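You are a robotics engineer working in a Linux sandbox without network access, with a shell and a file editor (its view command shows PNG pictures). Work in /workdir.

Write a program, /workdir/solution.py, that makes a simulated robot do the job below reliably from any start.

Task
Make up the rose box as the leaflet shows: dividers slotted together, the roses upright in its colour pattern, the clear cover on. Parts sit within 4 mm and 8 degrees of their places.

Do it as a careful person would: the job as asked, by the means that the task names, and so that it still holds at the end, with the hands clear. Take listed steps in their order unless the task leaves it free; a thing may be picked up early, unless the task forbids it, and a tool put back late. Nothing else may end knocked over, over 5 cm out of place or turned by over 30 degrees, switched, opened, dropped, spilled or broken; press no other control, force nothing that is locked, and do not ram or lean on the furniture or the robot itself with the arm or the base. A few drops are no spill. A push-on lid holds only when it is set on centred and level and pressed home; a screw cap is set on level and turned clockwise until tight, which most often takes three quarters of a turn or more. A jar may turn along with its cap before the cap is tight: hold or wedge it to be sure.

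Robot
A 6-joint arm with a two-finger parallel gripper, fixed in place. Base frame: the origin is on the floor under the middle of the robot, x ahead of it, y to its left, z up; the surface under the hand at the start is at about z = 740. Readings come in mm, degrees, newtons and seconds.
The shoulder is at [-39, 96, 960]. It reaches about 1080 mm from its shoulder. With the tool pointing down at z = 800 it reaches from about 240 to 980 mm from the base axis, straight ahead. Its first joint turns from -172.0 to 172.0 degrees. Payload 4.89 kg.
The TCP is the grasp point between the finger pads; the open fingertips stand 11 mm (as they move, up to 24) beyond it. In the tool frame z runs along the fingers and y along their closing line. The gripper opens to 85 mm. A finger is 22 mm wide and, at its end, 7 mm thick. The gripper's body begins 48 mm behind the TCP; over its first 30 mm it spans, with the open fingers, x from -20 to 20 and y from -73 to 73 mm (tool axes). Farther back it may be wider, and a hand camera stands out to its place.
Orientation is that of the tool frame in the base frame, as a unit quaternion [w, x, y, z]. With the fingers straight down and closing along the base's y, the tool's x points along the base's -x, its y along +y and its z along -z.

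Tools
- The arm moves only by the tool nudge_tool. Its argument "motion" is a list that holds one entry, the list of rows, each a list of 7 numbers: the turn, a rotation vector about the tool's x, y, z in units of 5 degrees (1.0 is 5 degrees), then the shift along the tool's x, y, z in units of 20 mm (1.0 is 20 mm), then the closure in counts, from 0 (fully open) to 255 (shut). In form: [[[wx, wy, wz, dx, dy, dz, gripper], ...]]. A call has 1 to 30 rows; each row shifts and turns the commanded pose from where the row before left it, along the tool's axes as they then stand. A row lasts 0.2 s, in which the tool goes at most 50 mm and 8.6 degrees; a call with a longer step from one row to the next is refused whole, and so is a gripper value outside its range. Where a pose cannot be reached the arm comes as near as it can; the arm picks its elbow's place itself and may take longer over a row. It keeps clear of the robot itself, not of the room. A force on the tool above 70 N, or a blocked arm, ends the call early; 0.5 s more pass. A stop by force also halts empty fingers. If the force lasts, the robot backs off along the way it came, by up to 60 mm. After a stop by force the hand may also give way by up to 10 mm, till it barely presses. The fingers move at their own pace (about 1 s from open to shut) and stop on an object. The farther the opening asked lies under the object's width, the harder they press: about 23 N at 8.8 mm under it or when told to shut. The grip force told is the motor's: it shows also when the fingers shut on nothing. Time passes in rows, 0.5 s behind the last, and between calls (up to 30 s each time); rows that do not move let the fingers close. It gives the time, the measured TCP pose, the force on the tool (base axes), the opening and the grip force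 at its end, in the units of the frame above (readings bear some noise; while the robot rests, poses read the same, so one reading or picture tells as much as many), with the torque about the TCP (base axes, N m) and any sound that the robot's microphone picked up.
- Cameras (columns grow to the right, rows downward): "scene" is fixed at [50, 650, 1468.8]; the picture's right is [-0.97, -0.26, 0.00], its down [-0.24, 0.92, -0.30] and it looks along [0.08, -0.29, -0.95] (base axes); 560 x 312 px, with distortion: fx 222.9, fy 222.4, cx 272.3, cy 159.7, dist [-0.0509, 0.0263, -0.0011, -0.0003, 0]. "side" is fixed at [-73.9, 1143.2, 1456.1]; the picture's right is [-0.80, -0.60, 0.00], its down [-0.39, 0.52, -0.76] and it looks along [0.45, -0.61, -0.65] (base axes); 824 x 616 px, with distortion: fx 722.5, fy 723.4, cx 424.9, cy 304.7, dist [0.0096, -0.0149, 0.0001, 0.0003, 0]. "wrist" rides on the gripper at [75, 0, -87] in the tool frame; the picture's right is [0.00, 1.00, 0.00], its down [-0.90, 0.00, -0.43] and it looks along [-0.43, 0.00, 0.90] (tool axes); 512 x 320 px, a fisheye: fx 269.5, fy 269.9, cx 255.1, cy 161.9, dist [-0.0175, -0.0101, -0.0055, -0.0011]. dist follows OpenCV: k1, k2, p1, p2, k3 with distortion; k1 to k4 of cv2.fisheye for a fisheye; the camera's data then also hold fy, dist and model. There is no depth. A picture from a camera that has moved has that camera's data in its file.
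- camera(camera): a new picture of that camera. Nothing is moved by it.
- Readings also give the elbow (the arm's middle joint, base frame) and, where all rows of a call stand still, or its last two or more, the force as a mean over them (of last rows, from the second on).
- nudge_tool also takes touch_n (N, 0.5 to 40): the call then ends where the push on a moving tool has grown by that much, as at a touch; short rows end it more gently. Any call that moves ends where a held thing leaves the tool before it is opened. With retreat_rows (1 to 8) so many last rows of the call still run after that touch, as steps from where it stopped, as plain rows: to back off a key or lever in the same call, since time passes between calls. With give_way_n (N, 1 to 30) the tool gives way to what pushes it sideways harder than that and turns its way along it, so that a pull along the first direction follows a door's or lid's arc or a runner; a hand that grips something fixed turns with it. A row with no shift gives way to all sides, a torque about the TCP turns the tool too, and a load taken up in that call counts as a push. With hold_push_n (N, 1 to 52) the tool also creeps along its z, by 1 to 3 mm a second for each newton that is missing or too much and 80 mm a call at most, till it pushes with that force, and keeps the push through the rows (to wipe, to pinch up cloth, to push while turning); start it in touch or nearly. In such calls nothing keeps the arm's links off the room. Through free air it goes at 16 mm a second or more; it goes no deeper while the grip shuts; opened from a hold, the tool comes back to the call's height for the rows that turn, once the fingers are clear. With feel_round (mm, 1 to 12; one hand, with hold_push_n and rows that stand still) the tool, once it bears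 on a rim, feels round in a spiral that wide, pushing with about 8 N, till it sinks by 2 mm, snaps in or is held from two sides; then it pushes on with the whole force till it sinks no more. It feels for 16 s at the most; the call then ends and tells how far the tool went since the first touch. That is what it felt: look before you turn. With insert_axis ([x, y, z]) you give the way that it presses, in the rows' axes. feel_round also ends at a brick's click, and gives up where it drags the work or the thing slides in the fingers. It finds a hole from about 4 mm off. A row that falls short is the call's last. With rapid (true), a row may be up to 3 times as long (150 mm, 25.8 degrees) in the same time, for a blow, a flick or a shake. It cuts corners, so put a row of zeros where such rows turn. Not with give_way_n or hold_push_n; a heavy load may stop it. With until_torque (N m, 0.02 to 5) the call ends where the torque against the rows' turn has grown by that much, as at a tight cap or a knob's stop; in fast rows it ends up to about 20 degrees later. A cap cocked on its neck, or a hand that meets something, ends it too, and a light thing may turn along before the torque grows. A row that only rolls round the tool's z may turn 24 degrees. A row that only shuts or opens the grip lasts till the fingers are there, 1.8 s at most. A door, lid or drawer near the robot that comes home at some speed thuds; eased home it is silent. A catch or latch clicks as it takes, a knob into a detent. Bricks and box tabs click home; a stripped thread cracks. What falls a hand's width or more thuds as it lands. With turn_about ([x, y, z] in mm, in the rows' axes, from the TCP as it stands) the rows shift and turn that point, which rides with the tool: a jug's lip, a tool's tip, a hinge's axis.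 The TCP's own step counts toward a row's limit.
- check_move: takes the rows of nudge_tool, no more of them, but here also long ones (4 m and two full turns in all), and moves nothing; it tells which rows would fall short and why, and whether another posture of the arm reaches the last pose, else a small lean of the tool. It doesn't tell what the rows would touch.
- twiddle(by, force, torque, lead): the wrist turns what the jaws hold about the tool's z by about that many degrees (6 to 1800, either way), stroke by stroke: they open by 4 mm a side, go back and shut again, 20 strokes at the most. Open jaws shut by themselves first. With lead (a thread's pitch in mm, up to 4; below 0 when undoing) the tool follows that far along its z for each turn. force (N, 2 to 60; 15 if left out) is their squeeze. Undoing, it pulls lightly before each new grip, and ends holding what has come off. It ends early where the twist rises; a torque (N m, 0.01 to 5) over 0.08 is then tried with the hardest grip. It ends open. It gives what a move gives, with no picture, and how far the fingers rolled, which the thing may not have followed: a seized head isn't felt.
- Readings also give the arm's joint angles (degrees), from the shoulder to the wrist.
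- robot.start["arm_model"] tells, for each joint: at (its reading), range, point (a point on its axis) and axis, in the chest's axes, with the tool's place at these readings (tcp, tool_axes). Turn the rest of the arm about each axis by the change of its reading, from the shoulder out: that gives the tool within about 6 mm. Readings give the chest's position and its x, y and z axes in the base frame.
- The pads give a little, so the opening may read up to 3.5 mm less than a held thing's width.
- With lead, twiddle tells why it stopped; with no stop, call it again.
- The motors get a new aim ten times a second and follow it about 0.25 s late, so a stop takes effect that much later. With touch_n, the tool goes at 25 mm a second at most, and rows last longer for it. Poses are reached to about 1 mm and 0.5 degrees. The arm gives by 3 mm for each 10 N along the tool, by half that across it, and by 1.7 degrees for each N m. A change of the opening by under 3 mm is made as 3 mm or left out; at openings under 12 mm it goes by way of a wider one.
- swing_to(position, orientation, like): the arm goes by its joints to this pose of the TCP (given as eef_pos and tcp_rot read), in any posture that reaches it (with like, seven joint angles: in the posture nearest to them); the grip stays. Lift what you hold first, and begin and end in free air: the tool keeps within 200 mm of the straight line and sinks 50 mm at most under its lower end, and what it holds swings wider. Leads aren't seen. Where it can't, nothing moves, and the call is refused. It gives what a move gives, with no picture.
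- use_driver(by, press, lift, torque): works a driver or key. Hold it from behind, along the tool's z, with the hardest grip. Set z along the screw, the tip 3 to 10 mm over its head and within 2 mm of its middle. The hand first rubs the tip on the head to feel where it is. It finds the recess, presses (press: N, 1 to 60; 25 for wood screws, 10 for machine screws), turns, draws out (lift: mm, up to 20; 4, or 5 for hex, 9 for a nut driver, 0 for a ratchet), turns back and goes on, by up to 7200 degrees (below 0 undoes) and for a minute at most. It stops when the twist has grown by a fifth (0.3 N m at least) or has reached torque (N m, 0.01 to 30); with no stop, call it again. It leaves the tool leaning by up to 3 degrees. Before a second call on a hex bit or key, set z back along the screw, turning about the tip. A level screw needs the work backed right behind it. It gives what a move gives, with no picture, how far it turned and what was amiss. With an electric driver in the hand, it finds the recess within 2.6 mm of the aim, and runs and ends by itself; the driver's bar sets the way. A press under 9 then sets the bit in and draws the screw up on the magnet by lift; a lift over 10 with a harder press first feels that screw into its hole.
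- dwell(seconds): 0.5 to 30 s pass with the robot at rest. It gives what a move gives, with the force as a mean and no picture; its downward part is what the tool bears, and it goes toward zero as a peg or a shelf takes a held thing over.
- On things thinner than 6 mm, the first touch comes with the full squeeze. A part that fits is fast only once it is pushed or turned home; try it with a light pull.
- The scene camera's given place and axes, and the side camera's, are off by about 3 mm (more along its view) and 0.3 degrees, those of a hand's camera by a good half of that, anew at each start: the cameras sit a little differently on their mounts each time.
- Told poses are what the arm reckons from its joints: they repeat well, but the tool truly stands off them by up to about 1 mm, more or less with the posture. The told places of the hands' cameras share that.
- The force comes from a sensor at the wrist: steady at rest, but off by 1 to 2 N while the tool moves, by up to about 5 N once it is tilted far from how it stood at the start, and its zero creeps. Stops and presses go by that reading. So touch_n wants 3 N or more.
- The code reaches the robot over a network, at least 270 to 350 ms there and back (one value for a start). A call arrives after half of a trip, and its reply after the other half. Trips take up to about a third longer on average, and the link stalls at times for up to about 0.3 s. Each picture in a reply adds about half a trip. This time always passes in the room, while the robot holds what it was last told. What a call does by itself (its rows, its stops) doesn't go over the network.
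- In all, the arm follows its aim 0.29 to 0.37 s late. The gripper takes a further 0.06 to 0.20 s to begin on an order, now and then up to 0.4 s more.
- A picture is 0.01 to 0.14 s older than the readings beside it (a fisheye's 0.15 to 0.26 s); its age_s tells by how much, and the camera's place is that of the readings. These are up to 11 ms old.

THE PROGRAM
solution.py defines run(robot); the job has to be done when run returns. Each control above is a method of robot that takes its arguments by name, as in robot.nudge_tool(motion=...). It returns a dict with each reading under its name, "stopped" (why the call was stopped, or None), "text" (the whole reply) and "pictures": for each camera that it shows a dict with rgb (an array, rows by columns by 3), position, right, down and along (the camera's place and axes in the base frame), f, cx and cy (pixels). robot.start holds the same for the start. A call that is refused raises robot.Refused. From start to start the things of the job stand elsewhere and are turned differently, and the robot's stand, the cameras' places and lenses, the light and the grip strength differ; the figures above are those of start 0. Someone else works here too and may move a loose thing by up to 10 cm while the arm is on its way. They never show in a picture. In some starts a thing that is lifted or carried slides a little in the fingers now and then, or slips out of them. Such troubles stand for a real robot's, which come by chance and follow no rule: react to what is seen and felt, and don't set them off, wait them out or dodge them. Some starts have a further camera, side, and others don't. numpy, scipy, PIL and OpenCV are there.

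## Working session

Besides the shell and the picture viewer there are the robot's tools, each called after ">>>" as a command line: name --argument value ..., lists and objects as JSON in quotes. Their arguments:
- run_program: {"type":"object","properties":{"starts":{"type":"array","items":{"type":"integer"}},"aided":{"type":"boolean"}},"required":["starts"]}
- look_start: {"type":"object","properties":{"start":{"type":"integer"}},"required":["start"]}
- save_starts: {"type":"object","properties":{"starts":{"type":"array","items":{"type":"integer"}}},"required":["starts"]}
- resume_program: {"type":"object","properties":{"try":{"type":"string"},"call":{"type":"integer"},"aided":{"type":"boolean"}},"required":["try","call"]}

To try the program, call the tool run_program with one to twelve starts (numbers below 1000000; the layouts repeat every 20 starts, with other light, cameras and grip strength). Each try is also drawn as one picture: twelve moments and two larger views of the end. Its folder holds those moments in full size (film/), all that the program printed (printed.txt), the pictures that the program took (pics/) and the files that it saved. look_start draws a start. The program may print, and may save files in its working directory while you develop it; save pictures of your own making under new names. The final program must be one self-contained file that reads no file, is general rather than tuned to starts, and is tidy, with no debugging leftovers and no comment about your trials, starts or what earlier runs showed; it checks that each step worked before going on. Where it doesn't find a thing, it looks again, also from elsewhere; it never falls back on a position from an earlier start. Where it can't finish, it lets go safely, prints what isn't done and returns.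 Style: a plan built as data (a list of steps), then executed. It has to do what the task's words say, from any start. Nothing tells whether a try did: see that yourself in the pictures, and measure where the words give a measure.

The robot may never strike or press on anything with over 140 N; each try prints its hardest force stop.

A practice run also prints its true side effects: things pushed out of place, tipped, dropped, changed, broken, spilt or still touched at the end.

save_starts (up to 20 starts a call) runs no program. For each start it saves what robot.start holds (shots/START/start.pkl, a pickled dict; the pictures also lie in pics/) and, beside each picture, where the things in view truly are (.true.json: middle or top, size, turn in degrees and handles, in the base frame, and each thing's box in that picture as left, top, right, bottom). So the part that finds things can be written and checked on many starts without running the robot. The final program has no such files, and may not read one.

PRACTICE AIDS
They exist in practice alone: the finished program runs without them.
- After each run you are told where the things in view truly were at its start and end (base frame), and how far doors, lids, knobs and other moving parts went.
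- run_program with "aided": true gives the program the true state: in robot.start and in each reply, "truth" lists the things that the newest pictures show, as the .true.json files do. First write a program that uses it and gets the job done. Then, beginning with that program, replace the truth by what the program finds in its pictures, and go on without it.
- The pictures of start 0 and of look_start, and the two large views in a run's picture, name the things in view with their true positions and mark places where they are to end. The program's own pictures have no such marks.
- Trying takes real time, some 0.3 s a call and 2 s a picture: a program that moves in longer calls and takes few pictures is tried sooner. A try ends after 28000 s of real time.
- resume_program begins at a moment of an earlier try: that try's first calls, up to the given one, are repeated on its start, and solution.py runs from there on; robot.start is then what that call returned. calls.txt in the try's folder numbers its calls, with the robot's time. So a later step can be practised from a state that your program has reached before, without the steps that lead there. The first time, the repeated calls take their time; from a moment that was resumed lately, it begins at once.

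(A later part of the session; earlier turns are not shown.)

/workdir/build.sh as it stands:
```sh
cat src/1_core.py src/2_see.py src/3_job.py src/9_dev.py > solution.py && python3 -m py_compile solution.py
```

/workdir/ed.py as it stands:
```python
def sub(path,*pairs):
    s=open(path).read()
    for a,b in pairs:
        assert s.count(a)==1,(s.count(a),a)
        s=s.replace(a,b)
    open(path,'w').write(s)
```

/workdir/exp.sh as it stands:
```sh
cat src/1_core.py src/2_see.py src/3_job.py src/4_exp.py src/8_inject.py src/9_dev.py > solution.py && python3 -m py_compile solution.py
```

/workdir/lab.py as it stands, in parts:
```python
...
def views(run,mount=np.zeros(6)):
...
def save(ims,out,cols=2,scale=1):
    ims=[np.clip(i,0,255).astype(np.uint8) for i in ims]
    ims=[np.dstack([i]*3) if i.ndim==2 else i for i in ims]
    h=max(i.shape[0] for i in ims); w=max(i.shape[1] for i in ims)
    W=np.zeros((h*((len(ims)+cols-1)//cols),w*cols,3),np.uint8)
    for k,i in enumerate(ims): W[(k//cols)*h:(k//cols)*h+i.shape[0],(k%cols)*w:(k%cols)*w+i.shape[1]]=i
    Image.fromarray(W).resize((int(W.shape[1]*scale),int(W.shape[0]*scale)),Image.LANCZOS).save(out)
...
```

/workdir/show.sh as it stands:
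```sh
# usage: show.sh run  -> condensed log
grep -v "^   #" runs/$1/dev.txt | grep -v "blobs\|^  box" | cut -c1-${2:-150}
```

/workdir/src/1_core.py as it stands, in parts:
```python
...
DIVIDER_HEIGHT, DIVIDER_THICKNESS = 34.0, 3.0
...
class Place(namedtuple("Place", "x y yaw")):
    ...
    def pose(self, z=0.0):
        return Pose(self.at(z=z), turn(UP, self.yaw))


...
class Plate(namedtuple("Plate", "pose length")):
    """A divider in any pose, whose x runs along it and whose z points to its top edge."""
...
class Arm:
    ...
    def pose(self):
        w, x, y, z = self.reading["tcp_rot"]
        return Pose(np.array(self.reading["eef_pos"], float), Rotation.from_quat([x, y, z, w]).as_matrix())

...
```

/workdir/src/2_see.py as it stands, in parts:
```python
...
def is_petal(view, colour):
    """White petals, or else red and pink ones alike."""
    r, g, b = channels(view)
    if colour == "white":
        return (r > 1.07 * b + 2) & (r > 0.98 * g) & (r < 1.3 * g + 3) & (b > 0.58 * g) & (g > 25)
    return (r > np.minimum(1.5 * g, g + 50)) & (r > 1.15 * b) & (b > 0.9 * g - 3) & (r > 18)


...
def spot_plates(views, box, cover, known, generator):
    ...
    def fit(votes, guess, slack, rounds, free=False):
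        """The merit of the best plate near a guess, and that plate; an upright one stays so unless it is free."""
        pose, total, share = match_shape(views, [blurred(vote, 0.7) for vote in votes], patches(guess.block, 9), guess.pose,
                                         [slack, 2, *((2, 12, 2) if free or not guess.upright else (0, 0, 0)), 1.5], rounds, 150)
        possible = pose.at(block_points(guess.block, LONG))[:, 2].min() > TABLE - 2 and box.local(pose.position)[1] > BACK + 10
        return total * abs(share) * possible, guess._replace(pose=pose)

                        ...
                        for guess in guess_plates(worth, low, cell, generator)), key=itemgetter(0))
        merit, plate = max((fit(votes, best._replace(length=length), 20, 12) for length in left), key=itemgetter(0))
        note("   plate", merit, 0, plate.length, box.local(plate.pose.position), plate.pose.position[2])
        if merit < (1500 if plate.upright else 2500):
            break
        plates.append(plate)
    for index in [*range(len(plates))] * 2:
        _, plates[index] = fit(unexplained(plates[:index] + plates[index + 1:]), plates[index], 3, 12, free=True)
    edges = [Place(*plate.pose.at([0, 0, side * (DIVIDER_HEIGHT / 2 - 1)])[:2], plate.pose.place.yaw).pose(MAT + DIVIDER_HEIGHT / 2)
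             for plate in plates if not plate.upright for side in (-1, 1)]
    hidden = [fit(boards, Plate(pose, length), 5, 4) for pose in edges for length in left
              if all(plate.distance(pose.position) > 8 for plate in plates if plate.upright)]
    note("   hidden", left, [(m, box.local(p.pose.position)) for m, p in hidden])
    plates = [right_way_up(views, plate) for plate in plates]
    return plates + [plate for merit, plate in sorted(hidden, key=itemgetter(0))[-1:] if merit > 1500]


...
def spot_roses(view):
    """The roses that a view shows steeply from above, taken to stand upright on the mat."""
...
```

```bash
cd /workdir && (python3 t44.py -v 028_start216:0 027_start182:0 > a.txt 2>&1 &  python3 t44.py -v 028_start204:0 027_start180:0 > b.txt 2>&1; wait); cut -c1-220 a.txt b.txt | grep -v notch
```

```text
   plate 44518.767598110884 0 173.0 [284.1  -28.74] 768.0815852041519
   plate 24724.354752690528 0 231.0 [ 287.82 -118.87] 766.0875328421841
   plate 18944.456322794205 0 231.0 [287.54 -92.83] 764.7693716246172
   plate 11591.58748469828 0 173.0 [286.89 -67.35] 768.259746839841
   plate 2217.22448366551 0 173.0 [285.99 -41.55] 768.4999991834636
   hidden Counter() []
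216:0 35s 86MB s(284,-27,771|1,53) L(288,-119,767|0,0) L(288,-93,767|0,0) s(287,-67,769|0,1) s(285,-42,767|0,6)
   plate 57470.37509385805 0 231.0 [ 284.52 -106.36] 771.6225676478931
   plate 5279.868146885484 0 173.0 [284.73 -13.96] 768.5000000086512
   plate 5214.773786700448 0 173.0 [284.07 -66.71] 768.4999999720523
   plate 4349.187255480702 0 173.0 [285.19 -39.65] 767.227512290255
   plate 0.0 0 231.0 [  70.77 -201.41] 740.04033092555
   hidden Counter({231.0: 1}) [(np.float64(19549.106810535075), array([ 287.28, -105.32])), (np.float64(19565.89173180511), array([ 287.31, -107.24]))]
182:0 29s 81MB L(285,-106,772|0,63) s(286,-14,767|0,2) s(285,-67,766|0,-3) s(285,-40,767|0,-2) L(287,-107,766|0,0)
   plate 57113.265513517224 0 231.0 [ 285.74 -109.19] 763.7738434721888
   plate 13417.078689682776 0 173.0 [285.79 -15.26] 765.5701957215553
   plate 9596.371786457677 0 173.0 [284.31 -40.85] 768.499999981131
   plate 9859.782178909616 0 173.0 [285.43 -67.72] 766.7594162613383
   plate 1505.1707530592514 0 231.0 [287.96 -97.5 ] 766.7754479099818
   hidden Counter({231.0: 1}) [(np.float64(22504.975916964588), array([ 287.74, -107.63])), (np.float64(23844.322514296506), array([ 285.82, -103.44]))]
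204:0 35s 86MB L(286,-109,764|1,89) s(286,-15,766|1,0) s(287,-41,767|-1,1) s(286,-68,767|0,-2) L(286,-103,766|0,0)
   plate 30358.036503160427 0 173.0 [66.44 -0.23] 808.6236970399897
   plate 18161.678805164822 0 173.0 [ 0.16 -2.69] 768.5000000192758
   plate 18105.783643926618 0 173.0 [-57.19  -2.53] 768.5000000294243
   plate 15042.299795166999 0 231.0 [ 0.29 28.78] 770.1076432770869
   plate 14766.823488777036 0 231.0 [ -2.37 -28.84] 770.1400227394173
   hidden Counter() []
180:0 31s 81MB s(69,0,807|-2,0) s(0,-3,772|0,0) s(-57,-3,772|0,0) L(0,29,770|1,0) L(-2,-29,771|0,-3)
```

```bash
cd /workdir && python3 - <<'E'
from ed import sub
sub('src/2_see.py',
('fit(boards, Plate(pose, length), 5, 4) for pose','fit(boards, Plate(pose, length), 0, 0) for pose'),
('side * (DIVIDER_HEIGHT / 2 - 1)])','side * (DIVIDER_HEIGHT / 2 - 2)])'),
('if merit > 1500]','if merit > 500]'))
E
sh build.sh; (python3 t44.py -v 027_start182:0 028_start213:0 > a.txt 2>&1 &  python3 t44.py -v 028_start204:0 028_start200:0 > b.txt 2>&1; wait); cut -c1-220 a.txt b.txt | grep -v "notch\|  plate"
```

```text
   hidden Counter({231.0: 1}) [(np.float64(4614.667128419731), array([284.59, -92.95])), (np.float64(17406.397490067484), array([ 284.49, -119.72]))]
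182:0 31s 81MB L(285,-106,772|0,63) s(286,-14,767|0,2) s(285,-67,766|0,-3) s(285,-40,767|0,-2) L(284,-120,766|0,0)
   hidden Counter() []
213:0 38s 86MB s(285,-23,763|1,-89) L(286,-120,768|0,-1) s(286,-68,769|0,2) L(288,-94,768|0,0) s(285,-41,767|0,7)
   hidden Counter({231.0: 1}) [(np.float64(157.0466210788047), array([ 285.4 , -124.21])), (np.float64(16510.302916998306), array([285.84, -94.21]))]
204:0 35s 86MB L(286,-109,764|1,89) s(286,-15,766|1,0) s(287,-41,767|-1,1) s(286,-68,767|0,-2) L(286,-94,766|0,0)
Traceback (most recent call last):
  File "/workdir/t44.py", line 17, in <module>
    r,i=(arg+':0').split(':')[:2]; box,use=rounds(r)[int(i)]; T=use[-1].log.get('truth'); log=[]
                                           ~~~~~~~~~^^^^^^^^
IndexError: list index out of range
```

```bash
cd /workdir && cp src/4_exp.py exp_scen.py && cat > src/4_exp.py <<'E'

INJECT={'rose':(0.3,2,20,3),'cover':(0.6,2,26,1)}; SEED=3
E
sh exp.sh
```

```text
(no output)
```

>>> run_program --starts '[229,230,231,232,225,237,239,223]'

```text
start 229: the program ran to its end; ended at 1140 s after 680 calls; force stops 0; side effects: none; picture: runs/030_start229/film.png
truly, at the start (base frame, mm): long divider middle [618.0, 710.0, 766.0], turned -90.0 degrees; long divider middle [644.0, 710.0, 766.0], turned -90.0 degrees; short divider middle [540.0, 710.0, 766.0], turned -90.0 degrees; short divider middle [566.0, 710.0, 766.0], turned -90.0 degrees; short divider middle [592.0, 710.0, 766.0], turned -90.0 degrees; red paper rose middle [357.0, 469.0, 777.0], turned -146.0 degrees; pink paper rose middle [486.0, 741.0, 777.0], turned -90.0 degrees; pink paper rose middle [424.0, 803.0, 777.0], turned -90.0 degrees; red paper rose middle [486.0, 617.0, 777.0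], turned -90.0 degrees; pink paper rose middle [376.0, 665.0, 777.0], turned 176.0 degrees; white paper rose middle [362.0, 741.0, 777.0], turned -90.0 degrees; white paper rose middle [486.0, 803.0, 777.0], turned -90.0 degrees; pink paper rose middle [559.0, 880.0, 760.0], turned 177.0 degrees; red paper rose middle [486.0, 679.0, 777.0], turned -90.0 degrees; pink paper rose middle [424.0, 741.0, 777.0], turned -90.0 degrees; pink paper rose middle [362.0, 803.0, 777.0], turned -90.0 degrees
truly, at the end (base frame, mm): long divider middle [554.0, 425.0, 771.0], turned -90.0 degrees; long divider middle [496.0, 425.0, 771.0], turned -90.0 degrees; short divider middle [525.0, 483.0, 771.0], turned 180.0 degrees; short divider middle [526.0, 367.0, 771.0], turned -180.0 degrees; short divider middle [525.0, 425.0, 771.0], turned -180.0 degrees; red paper rose middle [357.0, 469.0, 777.0], turned -146.0 degrees; pink paper rose middle [525.0, 339.0, 782.0], turned -45.0 degrees; pink paper rose middle [466.0, 396.0, 782.0], turned -135.0 degrees; red paper rose middle [486.0, 617.0, 777.0], turned -90.0 degrees; pink paper rose middle [583.0, 397.0, 782.0], turned 105.0 degrees; white paper rose middle [525.0, 397.0, 782.0], turned -90.0 degrees; white paper rose middle [525.0, 454.0, 782.0], turned -74.0 degrees; pink paper rose middle [559.0, 880.0, 760.0], turned 177.0 degrees; red paper rose middle [486.0, 679.0, 777.0], turned -90.0 degrees; pink paper rose middle [582.0, 455.0, 782.0], turned -150.0 degrees; pink paper rose middle [524.0, 511.0, 782.0], turned -75.0 degrees
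set a pink rose: stopped in row 1: the held thing left the tool
set a pink rose: the part isn't to be seen
set a pink rose: the part isn't to be seen
set a pink rose: the part isn't to be seen
set a pink rose: the part isn't to be seen
set a pink rose: the part isn't to be seen
Not done: set a pink rose; set a red rose; set a red rose; set a red rose; set a red rose; keep the box open;

start 230: the program ran to its end; ended at 1652 s after 928 calls; force stops 0; side effects: none; picture: runs/030_start230/film.png
truly, at the start (base frame, mm): long divider middle [642.0, 303.0, 766.0], turned -45.0 degrees; long divider middle [660.0, 321.0, 766.0], turned -45.0 degrees; short divider middle [587.0, 247.0, 766.0], turned -45.0 degrees; short divider middle [605.0, 266.0, 766.0], turned -45.0 degrees; short divider middle [624.0, 284.0, 766.0], turned -45.0 degrees; red paper rose middle [477.0, 368.0, 760.0], turned -132.0 degrees; pink paper rose middle [527.0, 231.0, 777.0], turned -45.0 degrees; pink paper rose middle [499.0, 49.0, 777.0], turned 28.0 degrees; red paper rose middle [614.0, 144.0, 777.0], turned -45.0 degrees; pink paper rose middle [527.0, 144.0, 777.0], turned -45.0 degrees; white paper rose middle [439.0, 144.0, 777.0], turned -45.0 degrees; white paper rose middle [483.0, 275.0, 777.0], turned -45.0 degrees; pink paper rose middle [730.0, -165.0, 777.0], turned -105.0 degrees; red paper rose middle [680.0, -112.0, 777.0], turned 141.0 degrees; pink paper rose middle [571.0, 95.0, 777.0], turned -167.0 degrees; pink paper rose middle [395.0, 187.0, 777.0], turned -45.0 degrees
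truly, at the end (base frame, mm): long divider middle [798.0, 55.0, 771.0], turned -45.0 degrees; long divider middle [757.0, 14.0, 771.0], turned -45.0 degrees; short divider middle [737.0, 76.0, 771.0], turned 45.0 degrees; short divider middle [818.0, -6.0, 771.0], turned 45.0 degrees; short divider middle [778.0, 35.0, 771.0], turned 44.0 degrees; red paper rose middle [675.0, 55.0, 782.0], turned -96.0 degrees; pink paper rose middle [715.0, 96.0, 782.0], turned -120.0 degrees; pink paper rose middle [756.0, -27.0, 782.0], turned 118.0 degrees; red paper rose middle [757.0, 137.0, 782.0], turned -63.0 degrees; pink paper rose middle [797.0, 98.0, 782.0], turned 73.0 degrees; white paper rose middle [797.0, 15.0, 782.0], turned -45.0 degrees; white paper rose middle [757.0, 53.0, 782.0], turned -61.0 degrees; pink paper rose middle [838.0, 55.0, 782.0], turned -46.0 degrees; red paper rose middle [800.0, -62.0, 782.0], turned 147.0 degrees; pink paper rose middle [838.0, -27.0, 782.0], turned 150.0 degrees; pink paper rose middle [715.0, 15.0, 782.0], turned -30.0 degrees
slot in a short divider: stopped in row 4: the held thing left the tool
set a pink rose: stopped in row 1: the held thing left the tool
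set a red rose: stopped in row 1: the held thing left the tool
put the cover on: stopped in row 1: the held thing left the tool
check a red rose: there is no way to grip the rose
check a red rose: there is no way to grip the rose
check a red rose: there is no way to grip the rose
check a red rose: there is no way to grip the rose
check a red rose: there is no way to grip the rose
Not done: check a red rose; check a red rose; check a red rose; put the cover on

start 231: the program ran to its end; ended at 1172 s after 671 calls; force stops 0; side effects: none; picture: runs/030_start231/film.png
truly, at the start (base frame, mm): long divider middle [518.0, 710.0, 766.0], turned -90.0 degrees; long divider middle [544.0, 710.0, 766.0], turned -90.0 degrees; short divider middle [440.0, 710.0, 766.0], turned -90.0 degrees; short divider middle [466.0, 710.0, 766.0], turned -90.0 degrees; short divider middle [492.0, 710.0, 766.0], turned -90.0 degrees; red paper rose middle [233.0, 444.0, 777.0], turned -36.0 degrees; pink paper rose middle [386.0, 741.0, 777.0], turned -90.0 degrees; pink paper rose middle [324.0, 803.0, 777.0], turned -90.0 degrees; red paper rose middle [245.0, 357.0, 777.0], turned 10.0 degrees; pink paper rose middle [232.0, 641.0, 777.0], turned -149.0 degrees; white paper rose middle [262.0, 741.0, 777.0], turned -90.0 degrees; white paper rose middle [386.0, 803.0, 777.0], turned -90.0 degrees; pink paper rose middle [266.0, 538.0, 777.0], turned 124.0 degrees; red paper rose middle [386.0, 679.0, 777.0], turned -90.0 degrees; pink paper rose middle [457.0, 876.0, 760.0], turned -5.0 degrees; pink paper rose middle [262.0, 803.0, 777.0], turned -90.0 degrees
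truly, at the end (base frame, mm): long divider middle [453.0, 425.0, 771.0], turned -90.0 degrees; long divider middle [396.0, 425.0, 771.0], turned -90.0 degrees; short divider middle [425.0, 483.0, 771.0], turned 180.0 degrees; short divider middle [424.0, 368.0, 771.0], turned 180.0 degrees; short divider middle [425.0, 425.0, 771.0], turned 180.0 degrees; red paper rose middle [480.0, 340.0, 782.0], turned -155.0 degrees; pink paper rose middle [483.0, 455.0, 782.0], turned -150.0 degrees; pink paper rose middle [366.0, 397.0, 782.0], turned -135.0 degrees; red paper rose middle [366.0, 338.0, 782.0], turned -2.0 degrees; pink paper rose middle [423.0, 339.0, 782.0], turned -135.0 degrees; white paper rose middle [424.0, 396.0, 782.0], turned -120.0 degrees; white paper rose middle [424.0, 454.0, 782.0], turned -75.0 degrees; pink paper rose middle [483.0, 397.0, 782.0], turned -44.0 degrees; red paper rose middle [483.0, 513.0, 782.0], turned -15.0 degrees; pink paper rose middle [365.0, 455.0, 782.0], turned -6.0 degrees; pink paper rose middle [425.0, 512.0, 782.0], turned -75.0 degrees
set a white rose: stopped in row 1: the held thing left the tool
set a pink rose: stopped in row 1: the held thing left the tool
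set a red rose: stopped in row 1: the held thing left the tool
put the cover on: stopped in row 1: the held thing left the tool

start 232: the program ran to its end; ended at 1557 s after 1010 calls; force stops 0; side effects: none; picture: runs/030_start232/film.png
truly, at the start (base frame, mm): long divider middle [568.0, 710.0, 766.0], turned -90.0 degrees; long divider middle [594.0, 710.0, 766.0], turned -90.0 degrees; short divider middle [490.0, 710.0, 766.0], turned -90.0 degrees; short divider middle [516.0, 710.0, 766.0], turned -90.0 degrees; short divider middle [542.0, 710.0, 766.0], turned -90.0 degrees; red paper rose middle [312.0, 679.0, 777.0], turned -90.0 degrees; pink paper rose middle [436.0, 741.0, 777.0], turned -90.0 degrees; pink paper rose middle [373.0, 753.0, 777.0], turned -89.0 degrees; red paper rose middle [436.0, 617.0, 777.0], turned -90.0 degrees; pink paper rose middle [374.0, 679.0, 777.0], turned -90.0 degrees; white paper rose middle [312.0, 741.0, 777.0], turned -90.0 degrees; white paper rose middle [436.0, 803.0, 777.0], turned -90.0 degrees; pink paper rose middle [321.0, 530.0, 777.0], turned 89.0 degrees; red paper rose middle [510.0, 880.0, 760.0], turned -2.0 degrees; pink paper rose middle [333.0, 446.0, 777.0], turned 161.0 degrees; pink paper rose middle [312.0, 803.0, 777.0], turned -90.0 degrees
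truly, at the end (base frame, mm): long divider middle [504.0, 425.0, 771.0], turned -90.0 degrees; long divider middle [446.0, 425.0, 771.0], turned -90.0 degrees; short divider middle [475.0, 483.0, 771.0], turned 180.0 degrees; short divider middle [475.0, 367.0, 771.0], turned 180.0 degrees; short divider middle [475.0, 425.0, 771.0], turned 180.0 degrees; red paper rose middle [535.0, 511.0, 782.0], turned -129.0 degrees; pink paper rose middle [417.0, 397.0, 782.0], turned -120.0 degrees; pink paper rose middle [474.0, 513.0, 782.0], turned -59.0 degrees; red paper rose middle [533.0, 337.0, 782.0], turned 165.0 degrees; pink paper rose middle [532.0, 454.0, 782.0], turned 165.0 degrees; white paper rose middle [475.0, 396.0, 782.0], turned -105.0 degrees; white paper rose middle [475.0, 454.0, 782.0], turned -90.0 degrees; pink paper rose middle [473.0, 339.0, 782.0], turned 119.0 degrees; red paper rose middle [510.0, 880.0, 760.0], turned -2.0 degrees; pink paper rose middle [533.0, 396.0, 782.0], turned 104.0 degrees; pink paper rose middle [415.0, 455.0, 782.0], turned -165.0 degrees
set a pink rose: stopped in row 1: the held thing left the tool
set a pink rose: stopped in row 1: the held thing left the tool
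set a white rose: stopped in row 1: the held thing left the tool
set a pink rose: the part isn't in the fingers
set a red rose: the part isn't in the fingers
set a red rose: the part isn't to be seen
set a red rose: the part isn't to be seen
set a red rose: the part isn't to be seen
set a red rose: the part isn't to be seen
set a red rose: the part isn't to be seen
Not done: set a red rose; keep the box open; check a white rose; check a white rose; check a pink rose; check

start 225: the program ran to its end; ended at 769 s after 398 calls; force stops 0; side effects: none; picture: runs/030_start225/film.png
truly, at the start (base frame, mm): long divider middle [768.0, -240.0, 766.0], turned -90.0 degrees; long divider middle [794.0, -240.0, 766.0], turned -90.0 degrees; short divider middle [690.0, -240.0, 766.0], turned -90.0 degrees; short divider middle [716.0, -240.0, 766.0], turned -90.0 degrees; short divider middle [742.0, -240.0, 766.0], turned -90.0 degrees; red paper rose middle [512.0, -271.0, 777.0], turned -90.0 degrees; pink paper rose middle [636.0, -209.0, 777.0], turned -90.0 degrees; pink paper rose middle [574.0, -147.0, 777.0], turned -90.0 degrees; red paper rose middle [636.0, -333.0, 777.0], turned -90.0 degrees; pink paper rose middle [527.0, -465.0, 777.0], turned -170.0 degrees; white paper rose middle [512.0, -209.0, 777.0], turned -90.0 degrees; white paper rose middle [636.0, -147.0, 777.0], turned -90.0 degrees; pink paper rose middle [512.0, -333.0, 777.0], turned -90.0 degrees; red paper rose middle [574.0, -344.0, 777.0], turned 160.0 degrees; pink paper rose middle [574.0, -209.0, 777.0], turned -90.0 degrees; pink paper rose middle [511.0, -135.0, 777.0], turned 32.0 degrees
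truly, at the end (base frame, mm): long divider middle [704.0, -526.0, 771.0], turned -90.0 degrees; long divider middle [646.0, -526.0, 771.0], turned -90.0 degrees; short divider middle [675.0, -468.0, 771.0], turned -179.0 degrees; short divider middle [676.0, -583.0, 771.0], turned 0.0 degrees; short divider middle [676.0, -525.0, 771.0], turned 0.0 degrees; red paper rose middle [512.0, -271.0, 777.0], turned -90.0 degrees; pink paper rose middle [636.0, -209.0, 777.0], turned -90.0 degrees; pink paper rose middle [574.0, -147.0, 777.0], turned -90.0 degrees; red paper rose middle [636.0, -333.0, 777.0], turned -90.0 degrees; pink paper rose middle [527.0, -465.0, 777.0], turned -170.0 degrees; white paper rose middle [609.0, -439.0, 793.0], turned -94.0 degrees; white paper rose middle [636.0, -147.0, 777.0], turned -90.0 degrees; pink paper rose middle [512.0, -333.0, 777.0], turned -90.0 degrees; red paper rose middle [574.0, -344.0, 777.0], turned 160.0 degrees; pink paper rose middle [574.0, -209.0, 777.0], turned -90.0 degrees; pink paper rose middle [511.0, -135.0, 777.0], turned 32.0 degrees
slot in a short divider: stopped in row 11: the held thing left the tool
set a white rose: stopped in row 1: the held thing left the tool
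set a white rose: the fallen rose can't be got at
set a white rose: the fallen rose can't be got at
set a white rose: the fallen rose can't be got at
set a white rose: the fallen rose can't be got at
Not done: set a white rose; set a white rose; set a pink rose; set a pink rose; set a pink rose; set a pink ro

start 237: the program ran to its end; ended at 955 s after 568 calls; force stops 0; side effects: none; picture: runs/030_start237/film.png
truly, at the start (base frame, mm): long divider middle [568.0, 660.0, 766.0], turned -90.0 degrees; long divider middle [594.0, 660.0, 766.0], turned -90.0 degrees; short divider middle [490.0, 660.0, 766.0], turned -90.0 degrees; short divider middle [516.0, 660.0, 766.0], turned -90.0 degrees; short divider middle [542.0, 660.0, 766.0], turned -90.0 degrees; red paper rose middle [312.0, 629.0, 777.0], turned -90.0 degrees; pink paper rose middle [436.0, 691.0, 777.0], turned -90.0 degrees; pink paper rose middle [374.0, 753.0, 777.0], turned -90.0 degrees; red paper rose middle [284.0, 365.0, 777.0], turned -175.0 degrees; pink paper rose middle [281.0, 431.0, 777.0], turned -57.0 degrees; white paper rose middle [312.0, 691.0, 777.0], turned -90.0 degrees; white paper rose middle [436.0, 753.0, 777.0], turned -90.0 degrees; pink paper rose middle [312.0, 567.0, 777.0], turned -90.0 degrees; red paper rose middle [436.0, 629.0, 777.0], turned -90.0 degrees; pink paper rose middle [374.0, 691.0, 777.0], turned -90.0 degrees; pink paper rose middle [312.0, 753.0, 777.0], turned -90.0 degrees
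truly, at the end (base frame, mm): long divider middle [503.0, 374.0, 771.0], turned -90.0 degrees; long divider middle [445.0, 374.0, 771.0], turned -90.0 degrees; short divider middle [474.0, 431.0, 771.0], turned -180.0 degrees; short divider middle [474.0, 316.0, 771.0], turned -179.0 degrees; short divider middle [474.0, 374.0, 771.0], turned -180.0 degrees; red paper rose middle [415.0, 461.0, 782.0], turned -120.0 degrees; pink paper rose middle [475.0, 288.0, 782.0], turned -45.0 degrees; pink paper rose middle [474.0, 461.0, 782.0], turned -45.0 degrees; red paper rose middle [532.0, 288.0, 782.0], turned 171.0 degrees; pink paper rose middle [531.0, 346.0, 782.0], turned -118.0 degrees; white paper rose middle [475.0, 346.0, 782.0], turned -90.0 degrees; white paper rose middle [474.0, 404.0, 782.0], turned -75.0 degrees; pink paper rose middle [415.0, 346.0, 782.0], turned -38.0 degrees; red paper rose middle [531.0, 462.0, 782.0], turned -105.0 degrees; pink paper rose middle [531.0, 405.0, 782.0], turned -150.0 degrees; pink paper rose middle [416.0, 404.0, 782.0], turned -165.0 degrees
set a white rose: stopped in row 1: the held thing left the tool
set a pink rose: stopped in row 1: the held thing left the tool
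put the cover on: stopped in row 1: the held thing left the tool

start 239: the program ran to its end; ended at 907 s after 554 calls; force stops 0; side effects: none; picture: runs/030_start239/film.png
truly, at the start (base frame, mm): long divider middle [713.0, 373.0, 766.0], turned -45.0 degrees; long divider middle [731.0, 392.0, 766.0], turned -45.0 degrees; short divider middle [658.0, 318.0, 766.0], turned -45.0 degrees; short divider middle [676.0, 337.0, 766.0], turned -45.0 degrees; short divider middle [694.0, 355.0, 766.0], turned -45.0 degrees; red paper rose middle [554.0, 170.0, 777.0], turned -45.0 degrees; pink paper rose middle [598.0, 302.0, 777.0], turned -45.0 degrees; pink paper rose middle [510.0, 302.0, 777.0], turned -45.0 degrees; red paper rose middle [685.0, 214.0, 777.0], turned -45.0 degrees; pink paper rose middle [598.0, 214.0, 777.0], turned -45.0 degrees; white paper rose middle [510.0, 214.0, 777.0], turned -45.0 degrees; white paper rose middle [554.0, 346.0, 777.0], turned -45.0 degrees; pink paper rose middle [622.0, 95.0, 777.0], turned -89.0 degrees; red paper rose middle [672.0, 16.0, 777.0], turned 23.0 degrees; pink paper rose middle [658.0, 156.0, 777.0], turned 32.0 degrees; pink paper rose middle [466.0, 258.0, 777.0], turned -45.0 degrees
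truly, at the end (base frame, mm): long divider middle [866.0, 127.0, 771.0], turned -45.0 degrees; long divider middle [825.0, 85.0, 771.0], turned -45.0 degrees; short divider middle [805.0, 147.0, 771.0], turned 45.0 degrees; short divider middle [886.0, 65.0, 771.0], turned 45.0 degrees; short divider middle [846.0, 106.0, 771.0], turned 45.0 degrees; red paper rose middle [743.0, 126.0, 782.0], turned -60.0 degrees; pink paper rose middle [825.0, 45.0, 782.0], turned -30.0 degrees; pink paper rose middle [783.0, 166.0, 782.0], turned -120.0 degrees; red paper rose middle [865.0, 4.0, 782.0], turned 30.0 degrees; pink paper rose middle [866.0, 168.0, 782.0], turned -11.0 degrees; white paper rose middle [866.0, 85.0, 782.0], turned -45.0 degrees; white paper rose middle [825.0, 125.0, 782.0], turned -60.0 degrees; pink paper rose middle [907.0, 43.0, 782.0], turned -150.0 degrees; red paper rose middle [824.0, 208.0, 782.0], turned -96.0 degrees; pink paper rose middle [907.0, 126.0, 782.0], turned 59.0 degrees; pink paper rose middle [785.0, 86.0, 782.0], turned -29.0 degrees
set a pink rose: stopped in row 1: the held thing left the tool
set a red rose: stopped in row 1: the held thing left the tool

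start 223: the program ran to its end; ended at 1425 s after 876 calls; force stops 0; side effects: none; picture: runs/030_start223/film.png
truly, at the start (base frame, mm): long divider middle [518.0, 710.0, 766.0], turned -90.0 degrees; long divider middle [544.0, 710.0, 766.0], turned -90.0 degrees; short divider middle [440.0, 710.0, 766.0], turned -90.0 degrees; short divider middle [466.0, 710.0, 766.0], turned -90.0 degrees; short divider middle [492.0, 710.0, 766.0], turned -90.0 degrees; red paper rose middle [262.0, 679.0, 777.0], turned -90.0 degrees; pink paper rose middle [386.0, 741.0, 777.0], turned -90.0 degrees; pink paper rose middle [326.0, 828.0, 777.0], turned 9.0 degrees; red paper rose middle [386.0, 617.0, 777.0], turned -90.0 degrees; pink paper rose middle [324.0, 679.0, 777.0], turned -90.0 degrees; white paper rose middle [262.0, 741.0, 777.0], turned -90.0 degrees; white paper rose middle [386.0, 803.0, 777.0], turned -90.0 degrees; pink paper rose middle [253.0, 518.0, 777.0], turned 40.0 degrees; red paper rose middle [386.0, 679.0, 777.0], turned -90.0 degrees; pink paper rose middle [324.0, 741.0, 777.0], turned -90.0 degrees; pink paper rose middle [262.0, 803.0, 777.0], turned -90.0 degrees
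truly, at the end (base frame, mm): long divider middle [452.0, 424.0, 771.0], turned -90.0 degrees; long divider middle [393.0, 424.0, 771.0], turned -90.0 degrees; short divider middle [422.0, 482.0, 771.0], turned 180.0 degrees; short divider middle [422.0, 366.0, 771.0], turned -180.0 degrees; short divider middle [423.0, 424.0, 771.0], turned 180.0 degrees; red paper rose middle [364.0, 512.0, 782.0], turned -120.0 degrees; pink paper rose middle [479.0, 454.0, 782.0], turned -150.0 degrees; pink paper rose middle [364.0, 454.0, 782.0], turned 62.0 degrees; red paper rose middle [480.0, 339.0, 782.0], turned 160.0 degrees; pink paper rose middle [423.0, 338.0, 782.0], turned -45.0 degrees; white paper rose middle [422.0, 398.0, 782.0], turned -90.0 degrees; white paper rose middle [421.0, 453.0, 782.0], turned -105.0 degrees; pink paper rose middle [479.0, 397.0, 782.0], turned -36.0 degrees; red paper rose middle [481.0, 512.0, 782.0], turned -15.0 degrees; pink paper rose middle [364.0, 396.0, 782.0], turned -167.0 degrees; pink paper rose middle [422.0, 511.0, 782.0], turned -52.0 degrees
set a white rose: stopped in row 1: the held thing left the tool
set a pink rose: stopped in row 1: the held thing left the tool
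set a pink rose: stopped in row 1: the held thing left the tool
set a pink rose: the part isn't in the fingers
put the cover on: stopped in row 1: the held thing left the tool
check a red rose: there is no way to grip the rose
check a red rose: there is no way to grip the rose
check a red rose: there is no way to grip the rose
check a red rose: there is no way to grip the rose
check a red rose: there is no way to grip the rose
Not done: check a red rose; check a red rose; check a red rose; put the cover on
```

```bash
cd /workdir; sh show.sh 030_start229 260 | tail -42 | head -24; echo; sh show.sh 030_start232 200 | tail -32 | head -20; cat lab.py | head -50
```

```text
  in cell (29.00 58.00) None
survey () P(478.2,90.4,6.00) 11 ((p [467. 397.]) (r [487. 617.]) (w [531. 400.]) (r [350. 597.]) (w [530. 459.]) (r [487. 679.]) (r [357. 469.]) (p [587. 398.]) (p [527. 514.]) (p [527. 341.]) (p [586. 457.]))
survey (P(334.0,756.5,90.00)) P(478.1,90.2,6.00) 12 ((p [467. 397.]) (r [351. 598.]) (p [583. 455.]) (r [487. 679.]) (r [487. 617.]) (r [357. 469.]) (w [530. 401.]) (p [524. 340.]) (p [524. 513.]) (w [530. 459.]) (p [583. 401.]) (p [552. 874.]))
SETBACK the part isn't to be seen
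STEP set a white rose (white -29.00 0)
  in cell (-29.00 0) (white [ 0.77 -0.08])
STEP set a white rose (white 29.00 0)
  in cell (29.00 0) (white [-0.07 -0.23])
STEP set a pink rose (pink -29.00 -58.00)
  in cell (-29.00 -58.00) (pink [1.27 0.33])
STEP set a pink rose (pink -87.00 0)
  in cell (-87.00 0) (pink [0.84 0.38])
STEP set a pink rose (pink 29.00 -58.00)
  in cell (29.00 -58.00) (pink [0.59 0.29])
STEP set a pink rose (pink -29.00 58.00)
  in cell (-29.00 58.00) (pink [0.09 1.13])
STEP set a pink rose (pink 87.00 0)
  in cell (87.00 0) (pink [-1.09  0.67])
STEP set a pink rose (pink 29.00 58.00)
  in cell (29.00 58.00) None
survey () P(478.2,90.4,6.00) 11 ((p [467. 396.]) (r [487. 617.]) (w [531. 400.]) (r [350. 597.]) (w [530. 459.]) (r [487. 679.]) (r [357. 469.]) (p [587. 398.]) (p [527. 515.]) (p [527. 341.]) (p [586. 456.]))
survey (P(334.2,755.0,90.00)) P(478.2,90.2,6.00) 12 ((p [467. 396.]) (r [351. 598.]) (p [583. 455.]) (r [487. 678.]) (r [487. 618.]) (r [357. 469.]) (w [531. 400.]) (p [524. 340.]) (p [583. 400.]) (p [527. 514.]) (w [708. 682.]) (p [552. 873.]))
SETBACK the part isn't to be seen
STEP set a white rose (white -29.00 0)

  in cell (-29.00 0) (white [ 0.38 -0.62])
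STEP set a white rose (white 29.00 0)
  in cell (29.00 0) (white [-0.23 -0.43])
STEP set a pink rose (pink -29.00 -58.00)
  in cell (-29.00 -58.00) (pink [ 0.64 -0.26])
STEP set a pink rose (pink -87.00 0)
  in cell (-87.00 0) (pink [1.   0.54])
STEP set a pink rose (pink 29.00 -58.00)
  in cell (29.00 -58.00) (pink [0.65 1.01])
STEP set a pink rose (pink -29.00 58.00)
  in cell (-29.00 58.00) (pink [ 0.87 -0.4 ])
STEP set a pink rose (pink 87.00 0)
  in cell (87.00 0) (pink [0.72 0.47])
STEP set a pink rose (pink 29.00 58.00)
  in cell (29.00 58.00) (pink [0.77 1.26])
STEP set a red rose (red -87.00 -58.00)
  in cell (-87.00 -58.00) (red [-0.74 -0.83])
STEP set a red rose (red -87.00 58.00)
  in cell (-87.00 58.00) (red [-0.21 -0.17])
STEP set a red rose (red 87.00 -58.00)
import json, glob, pickle, numpy as np, cv2, sys
from PIL import Image
np.set_printoptions(suppress=True,precision=2,linewidth=220)
def note(*a): print(*a)
exec(open('src/1_core.py').read()); exec(open('src/2_see.py').read())
def loadpic(f):
    d=json.load(open(f[:-4]+'.json')); d['rgb']=np.array(Image.open(f).convert('RGB')); return d
def views(run,mount=np.zeros(6)):
    fs=sorted(glob.glob(f'runs/{run}/pics/*_wrist.png'),key=lambda f:int(f.split('/')[-1].split('_')[0]))
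    fs=[f for f in fs if not f.endswith('/000_wrist.png')]
    L=[json.loads(l) for l in open(f'runs/{run}/log.jsonl')]
    L=[l for l in L if l['cam']=='wrist']
    out=[]
    for f,l in zip(fs[-len(L):],L):
        w,x,y,z=l['rot']
        v=View(loadpic(f),np.array(l.get('mount',mount),float),Pose(np.array(l['eef']),Rotation.from_quat([x,y,z,w]).as_matrix()),l['w']); v.file=f; v.log=l
        out.append(v)
    t=measure_tint(out[:5])
    for v in out: v.rgb=np.float32(v.rgb/t); v.tint=t
    return out
def truth(s):
    T={}
    for f in glob.glob(f'shots/{s}/**/*.true.json',recursive=True):
        d=json.load(open(f))
        for t in (d if isinstance(d,list) else d.get('things',[])): T[t['name']]=t
    return T
def save(ims,out,cols=2,scale=1):
    ims=[np.clip(i,0,255).astype(np.uint8) for i in ims]
    ims=[np.dstack([i]*3) if i.ndim==2 else i for i in ims]
    h=max(i.shape[0] for i in ims); w=max(i.shape[1] for i in ims)
    W=np.zeros((h*((len(ims)+cols-1)//cols),w*cols,3),np.uint8)
    for k,i in enumerate(ims): W[(k//cols)*h:(k//cols)*h+i.shape[0],(k%cols)*w:(k%cols)*w+i.shape[1]]=i
    Image.fromarray(W).resize((int(W.shape[1]*scale),int(W.shape[0]*scale)),Image.LANCZOS).save(out)
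MOUNTS={0:[0.05,1.24,1.49,.2,-.17,-.03],6:[1.14,-.12,.29,.2,.15,.03],9:[.33,1.94,2.45,.1,-.18,-.02],15:[.53,-1.12,.91,.15,-.15,-.01],16:[1.38,-.38,-1.82,.03,-.34,-.02]}
```

```bash
cd /workdir && grep "^survey" runs/030_start229/dev.txt | cut -c1-330 | head -5; grep "^survey" runs/030_start232/dev.txt | cut -c1-330 | (head -1; tail -2); cat t45.py; python3 t45.py 030_start229 "[559,880,760]"
```

```text
survey (P(617.8,691.1,88.59) P(535.4,704.7,90.51)) P(478.5,90.3,6.00) 11 ((p [425. 741.]) (p [487. 741.]) (r [487. 618.]) (w [362. 741.]) (p [425. 803.]) (w [487. 804.]) (r [350. 597.]) (p [362. 803.]) (r [487. 680.]) (p [377. 665.]) (r [357. 468.]))
survey (P(293.3,721.1,90.00)) P(478.3,90.5,6.00) 11 ((p [424. 741.]) (p [486. 741.]) (r [487. 618.]) (p [424. 803.]) (p [398. 639.]) (w [530. 400.]) (r [349. 598.]) (w [529. 458.]) (p [362. 803.]) (r [486. 680.]) (r [356. 469.]))
survey () P(478.3,90.5,6.00) 11 ((p [467. 396.]) (r [487. 617.]) (w [531. 400.]) (r [350. 597.]) (w [530. 458.]) (r [487. 680.]) (r [357. 468.]) (p [587. 398.]) (p [527. 515.]) (p [527. 341.]) (p [586. 457.]))
survey (P(333.4,755.4,90.00)) P(478.1,90.3,6.00) 12 ((p [467. 397.]) (r [351. 598.]) (p [583. 456.]) (r [487. 679.]) (r [487. 617.]) (r [358. 469.]) (w [531. 401.]) (p [524. 340.]) (w [530. 459.]) (p [583. 400.]) (p [527. 515.]) (p [551. 873.]))
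survey () P(478.3,90.1,6.00) 11 ((p [467. 396.]) (r [487. 617.]) (w [530. 400.]) (r [349. 598.]) (w [530. 459.]) (r [487. 680.]) (r [357. 468.]) (p [587. 398.]) (p [527. 514.]) (p [527. 341.]) (p [586. 457.]))
survey (P(563.5,690.7,90.00) P(488.3,708.6,90.61)) P(505.7,128.9,12.00) 13 ((p [373. 752.]) (p [436. 741.]) (r [351. 603.]) (r [436. 617.]) (w [436. 803.]) (p [333. 445.]) (w [312. 740.]) (p [312. 803.]) (p [374. 679.]) (r [312. 679.]) (p [321. 529.]) (r [499. 876.]) (w [651. 588.]))
from lab import *
r=sys.argv[1]; p=np.array(eval(sys.argv[2]),float)
vs=views(r); out=[]
for v in vs:
    q=v.project(p)
    if 20<q[0]<490 and 20<q[1]<300 and np.linalg.norm(v.position-p)<420 and v.sample(v.clear,p[None])[0]>0.9: out.append((np.linalg.norm(v.position-p),v,q))
print(len(vs),len(out)); ims=[]; seen=[]
for d,v,q in sorted(out,key=lambda e:e[0]):
    if any(np.linalg.norm(v.position-s)<30 for s in seen): continue
    seen.append(v.position); im=np.ascontiguousarray(np.clip(v.rgb*1.3,0,255).astype(np.uint8)); cv2.circle(im,tuple(int(x) for x in q),40,(255,255,0),1); ims.append(im)
    print(v.log['n'],v.position,[(x.colour,x.head[:2].round()) for x in spot_roses(v) if apart(x.head,p)<80])
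    if len(ims)==4: break
save(ims,'o.png')
266 57
176 [541.25 786.06 960.25] [('pink', array([558., 876.]))]
182 [434.22 749.71 937.15] []
252 [487.02 743.   959.94] [('pink', array([550., 871.]))]
254 [517.62 690.8  959.54] []
```

View /workdir/o.png

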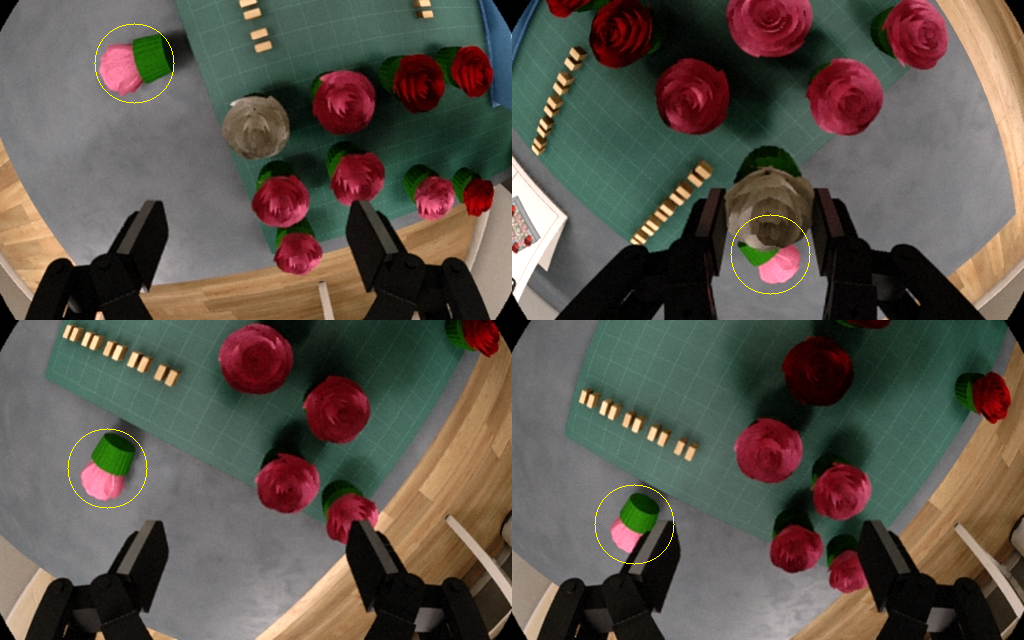

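```bash
cd /workdir && grep -n -A14 "^survey" runs/030_start229/dev.txt | sed -n '46,62p' | cut -c1-160; sh show.sh 030_start232 200 | grep -n -B3 -A8 "isn't in the fingers" | tail -32
```

```text
502-   #364 picture wrist
503-   #365 t 630.00 [375.9, 827.5, 960.7] F [0.0, -0.1, 0.6] M [0.01, 0.02, -0.01] w 85.30 0.00   
--
531:survey (P(333.4,755.4,90.00)) P(478.1,90.3,6.00) 12 ((p [467. 397.]) (r [351. 598.]) (p [583. 456.]) (r [487. 679.]) (r [487. 617.]) (r [358. 469.]) (w [531
532-   #393 t 681.50 [463.0, 812.8, 875.1] F [-0.4, 0.5, 0.3] M [-0.1, -0.07, -0.02] w 85.30 0.20   
533-   #394 picture wrist
534-SETBACK the part isn't to be seen
535-   #395 t 683.20 [460.3, 808.0, 900.3] F [-0.3, -0.1, 0.8] M [-0.01, -0.04, 0.0] w 85.30 0.00   
536-STEP set a white rose (white -29.00 0)
537-   #396 t 689.40 [570.0, 405.4, 899.2] F [-0.3, 0.0, 0.5] M [-0.02, -0.02, -0.01] w 85.30 0.10   
538-   #397 picture wrist
539-  box P(525.4,425.0,90.19)
540-  in cell (-29.00 0) (white [ 0.68 -0.26])
541-STEP set a white rose (white 29.00 0)
542-   #398 t 691.30 [569.7, 445.5, 899.1] F [0.0, 0.1, 0.2] M [-0.03, 0.0, 0.01] w 85.30 0.10   
543-   #399 picture wrist
544-  box P(525.6,425.3,90.07)
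97-  rose pink [374.16 679.19 789.  ] [373.95 679.29 788.09] 0.23
98-  grip 0 (4 1) 44.85 -30.15
99-  hover (0.30 0.18)
100:SETBACK the part isn't in the fingers
101-STEP set a white rose (white -29.00 0)
102-  in cell (-29.00 0) (white [ 0.41 -0.73])
103-STEP set a white rose (white 29.00 0)
104-  in cell (29.00 0) (white [-0.32 -0.45])
105-STEP set a pink rose (pink -29.00 -58.00)
106-  in cell (-29.00 -58.00) (pink [ 0.47 -0.04])
107-STEP set a pink rose (pink -87.00 0)
108-  in cell (-87.00 0) (pink [1.15 0.5 ])
--
154-  rose red [311.91 678.62 789.  ] [312.   678.59 789.78] 0.09
155-  grip 0 (1.50 -1.50) 74.97 44.97
156-  hover (0.57 0.04)
157:SETBACK the part isn't in the fingers
158-STEP set a white rose (white -29.00 0)
159-  in cell (-29.00 0) (white [ 0.41 -0.73])
160-STEP set a white rose (white 29.00 0)
161-  in cell (29.00 0) (white [-0.25 -0.5 ])
162-STEP set a pink rose (pink -29.00 -58.00)
163-  in cell (-29.00 -58.00) (pink [ 0.54 -0.55])
164-STEP set a pink rose (pink -87.00 0)
165-  in cell (-87.00 0) (pink [1.   0.78])
```

```bash
cd /workdir && cat t49.py; grep -n "^survey" runs/030_start232/dev.txt | cut -c1-20 | tr '\n' ' '; grep -A6 "^survey" runs/030_start232/dev.txt | tail -8 | cut -c1-330; python3 - <<'E'
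from lab import *
a=[v for v in views('030_start229') if v.log['n']==394][0]
import re
txt=open('runs/030_start232/dev.txt').read()
n=int(re.findall(r"#(\d+) picture wrist\nSETBACK the part isn't to be seen",txt)[0])
b=[v for v in views('030_start232') if v.log['n']==n][0]
for v in (a,b): print(v.log['n'],v.position,v.pose.heading,spot_roses(v))
save([a.rgb*1.2,b.rgb*1.2],'o.png')
E
```

```text
# montage of the views nearest to given points after given call numbers: run:call:x,y
from lab import *
ims=[]
for a in sys.argv[1:]:
    r,n,xy=a.split(':'); p=np.array([*eval(xy),765.]); vs=[v for v in views(r) if int(n)<v.log['n']<int(n)+50]
    for v in sorted(vs,key=lambda v:np.linalg.norm(v.project(p)-[256,120])+np.linalg.norm(v.position-p))[:2]:
        im=np.ascontiguousarray(np.clip(v.rgb*1.2,0,255).astype(np.uint8)); cv2.circle(im,tuple(int(x) for x in v.project(p)),4,(255,0,255),-1); ims.append(im)
save(ims,'o.png')
24:survey (P(563.5,6 368:survey () P(505. 452:survey () P(505. 512:survey () P(505. 793:survey () P(505. 850:survey (P(284.1, 941:survey () P(505. 998:survey (P(282.1, 1089:survey () P(505 1146:survey (P(282.4 1237:survey () P(505 1294:survey (P(282.4 1385:survey () P(505 1442:survey (P(281.5 --
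survey (P(281.5,755.1,90.00)) P(505.5,128.9,15.00) 12 ((p [418. 397.]) (p [533. 396.]) (p [531. 455.]) (p [416. 456.]) (r [533. 339.]) (w [480. 399.]) (r [535. 514.]) (p [472. 340.]) (p [473. 514.]) (w [479. 458.]) (r [416. 341.]) (r [503. 874.]))
   #997 t 1544.60 [427.5, 828.5, 876.7] F [-1.7, 1.9, 0.9] M [-0.25, -0.25, 0.0] w 84.80 0.10   
   #998 picture wrist
   #999 t 1546.60 [462.9, 813.3, 876.6] F [-0.9, 0.6, 1.5] M [-0.07, -0.14, 0.0] w 84.80 0.10   
   #1000 picture wrist
  rose red [505.69 886.23 789.  ] [508.11 893.41 744.09] 0.52
   #1001 t 1548.30 [425.7, 831.1, 875.7] F [-1.2, 1.1, 2.1] M [-0.14, -0.17, 0.0] w 84.80 0.10   Traceback (most recent call last):
  File "<stdin>", line 5, in <module>
IndexError: list index out of range
```

View /workdir/o.png

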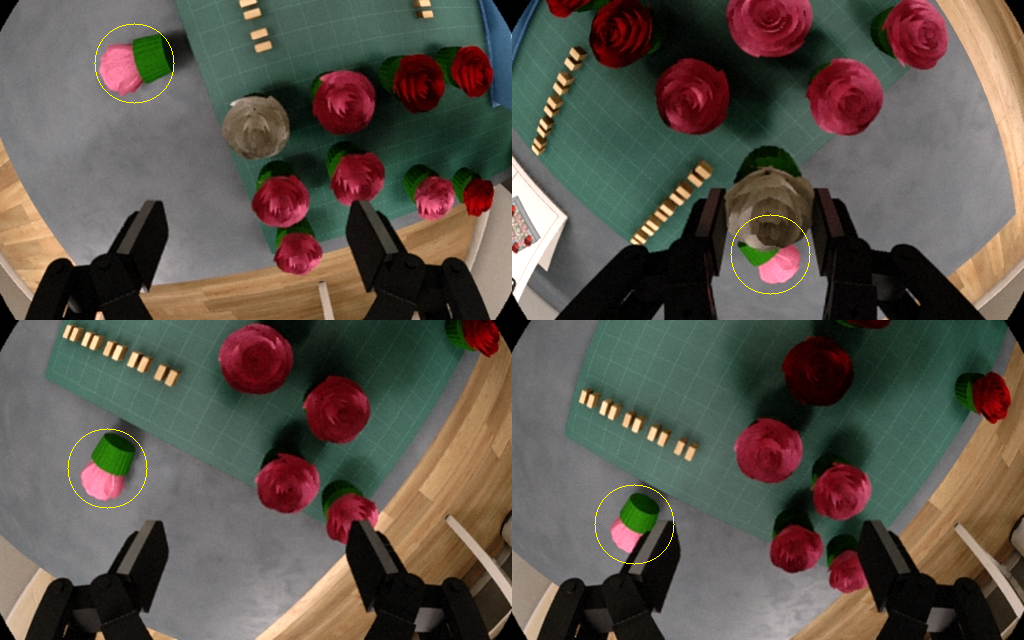

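```bash
cd /workdir && python3 - <<'E'
from lab import *
A={v.log['n']:v for v in views('030_start229')}
B={v.log['n']:v for v in views('030_start232')}
vs=[A[394],B[998],B[1000]]
ims=[]
for v in vs:
    print(v.log['n'],v.position,v.pose.heading,spot_roses(v))
    ims.append(v.rgb*1.2)
ims.append(is_petal(vs[0],'red')*255.)
save(ims,'o.png')
E
sh show.sh 030_start232 | grep "rose red \[50" | head
```

```text
394 [532.79 840.34 959.85] -159.26724769253886 [Rose(colour='red', head=array([487.19, 679.52, 789.  ]), axis=array([0., 0., 1.]))]
998 [497.16 860.13 963.92] -156.57105475679074 [Rose(colour='red', head=array([505.69, 886.19, 789.  ]), axis=array([0., 0., 1.]))]
1000 [532.26 844.43 964.42] -156.68330206164097 [Rose(colour='red', head=array([513.23, 883.82, 789.  ]), axis=array([0., 0., 1.]))]
  rose red [504.93 886.07 789.  ] [508.21 892.88 744.32] 0.88
  rose red [504.67 885.94 789.  ] [508.05 893.16 742.63] 0.98
  rose red [504.58 886.15 789.  ] [508.18 893.48 742.49] 1.08
  rose red [505.94 885.8  789.  ] [508.34 892.58 747.04] 0.74
  rose red [504.78 885.93 789.  ] [507.6  892.8  746.97] 1.06
  rose red [504.82 886.26 789.  ] [508.2  893.25 743.04] 0.85
  rose red [504.13 886.03 789.  ] [507.93 893.91 738.48] 0.81
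  rose red [504.26 885.87 789.  ] [507.95 893.26 742.67] 1.07
  rose red [504.49 886.09 789.  ] [508.03 892.94 744.58] 0.87
  rose red [505.81 885.95 789.  ] [508.4  892.68 746.26] 0.71
```

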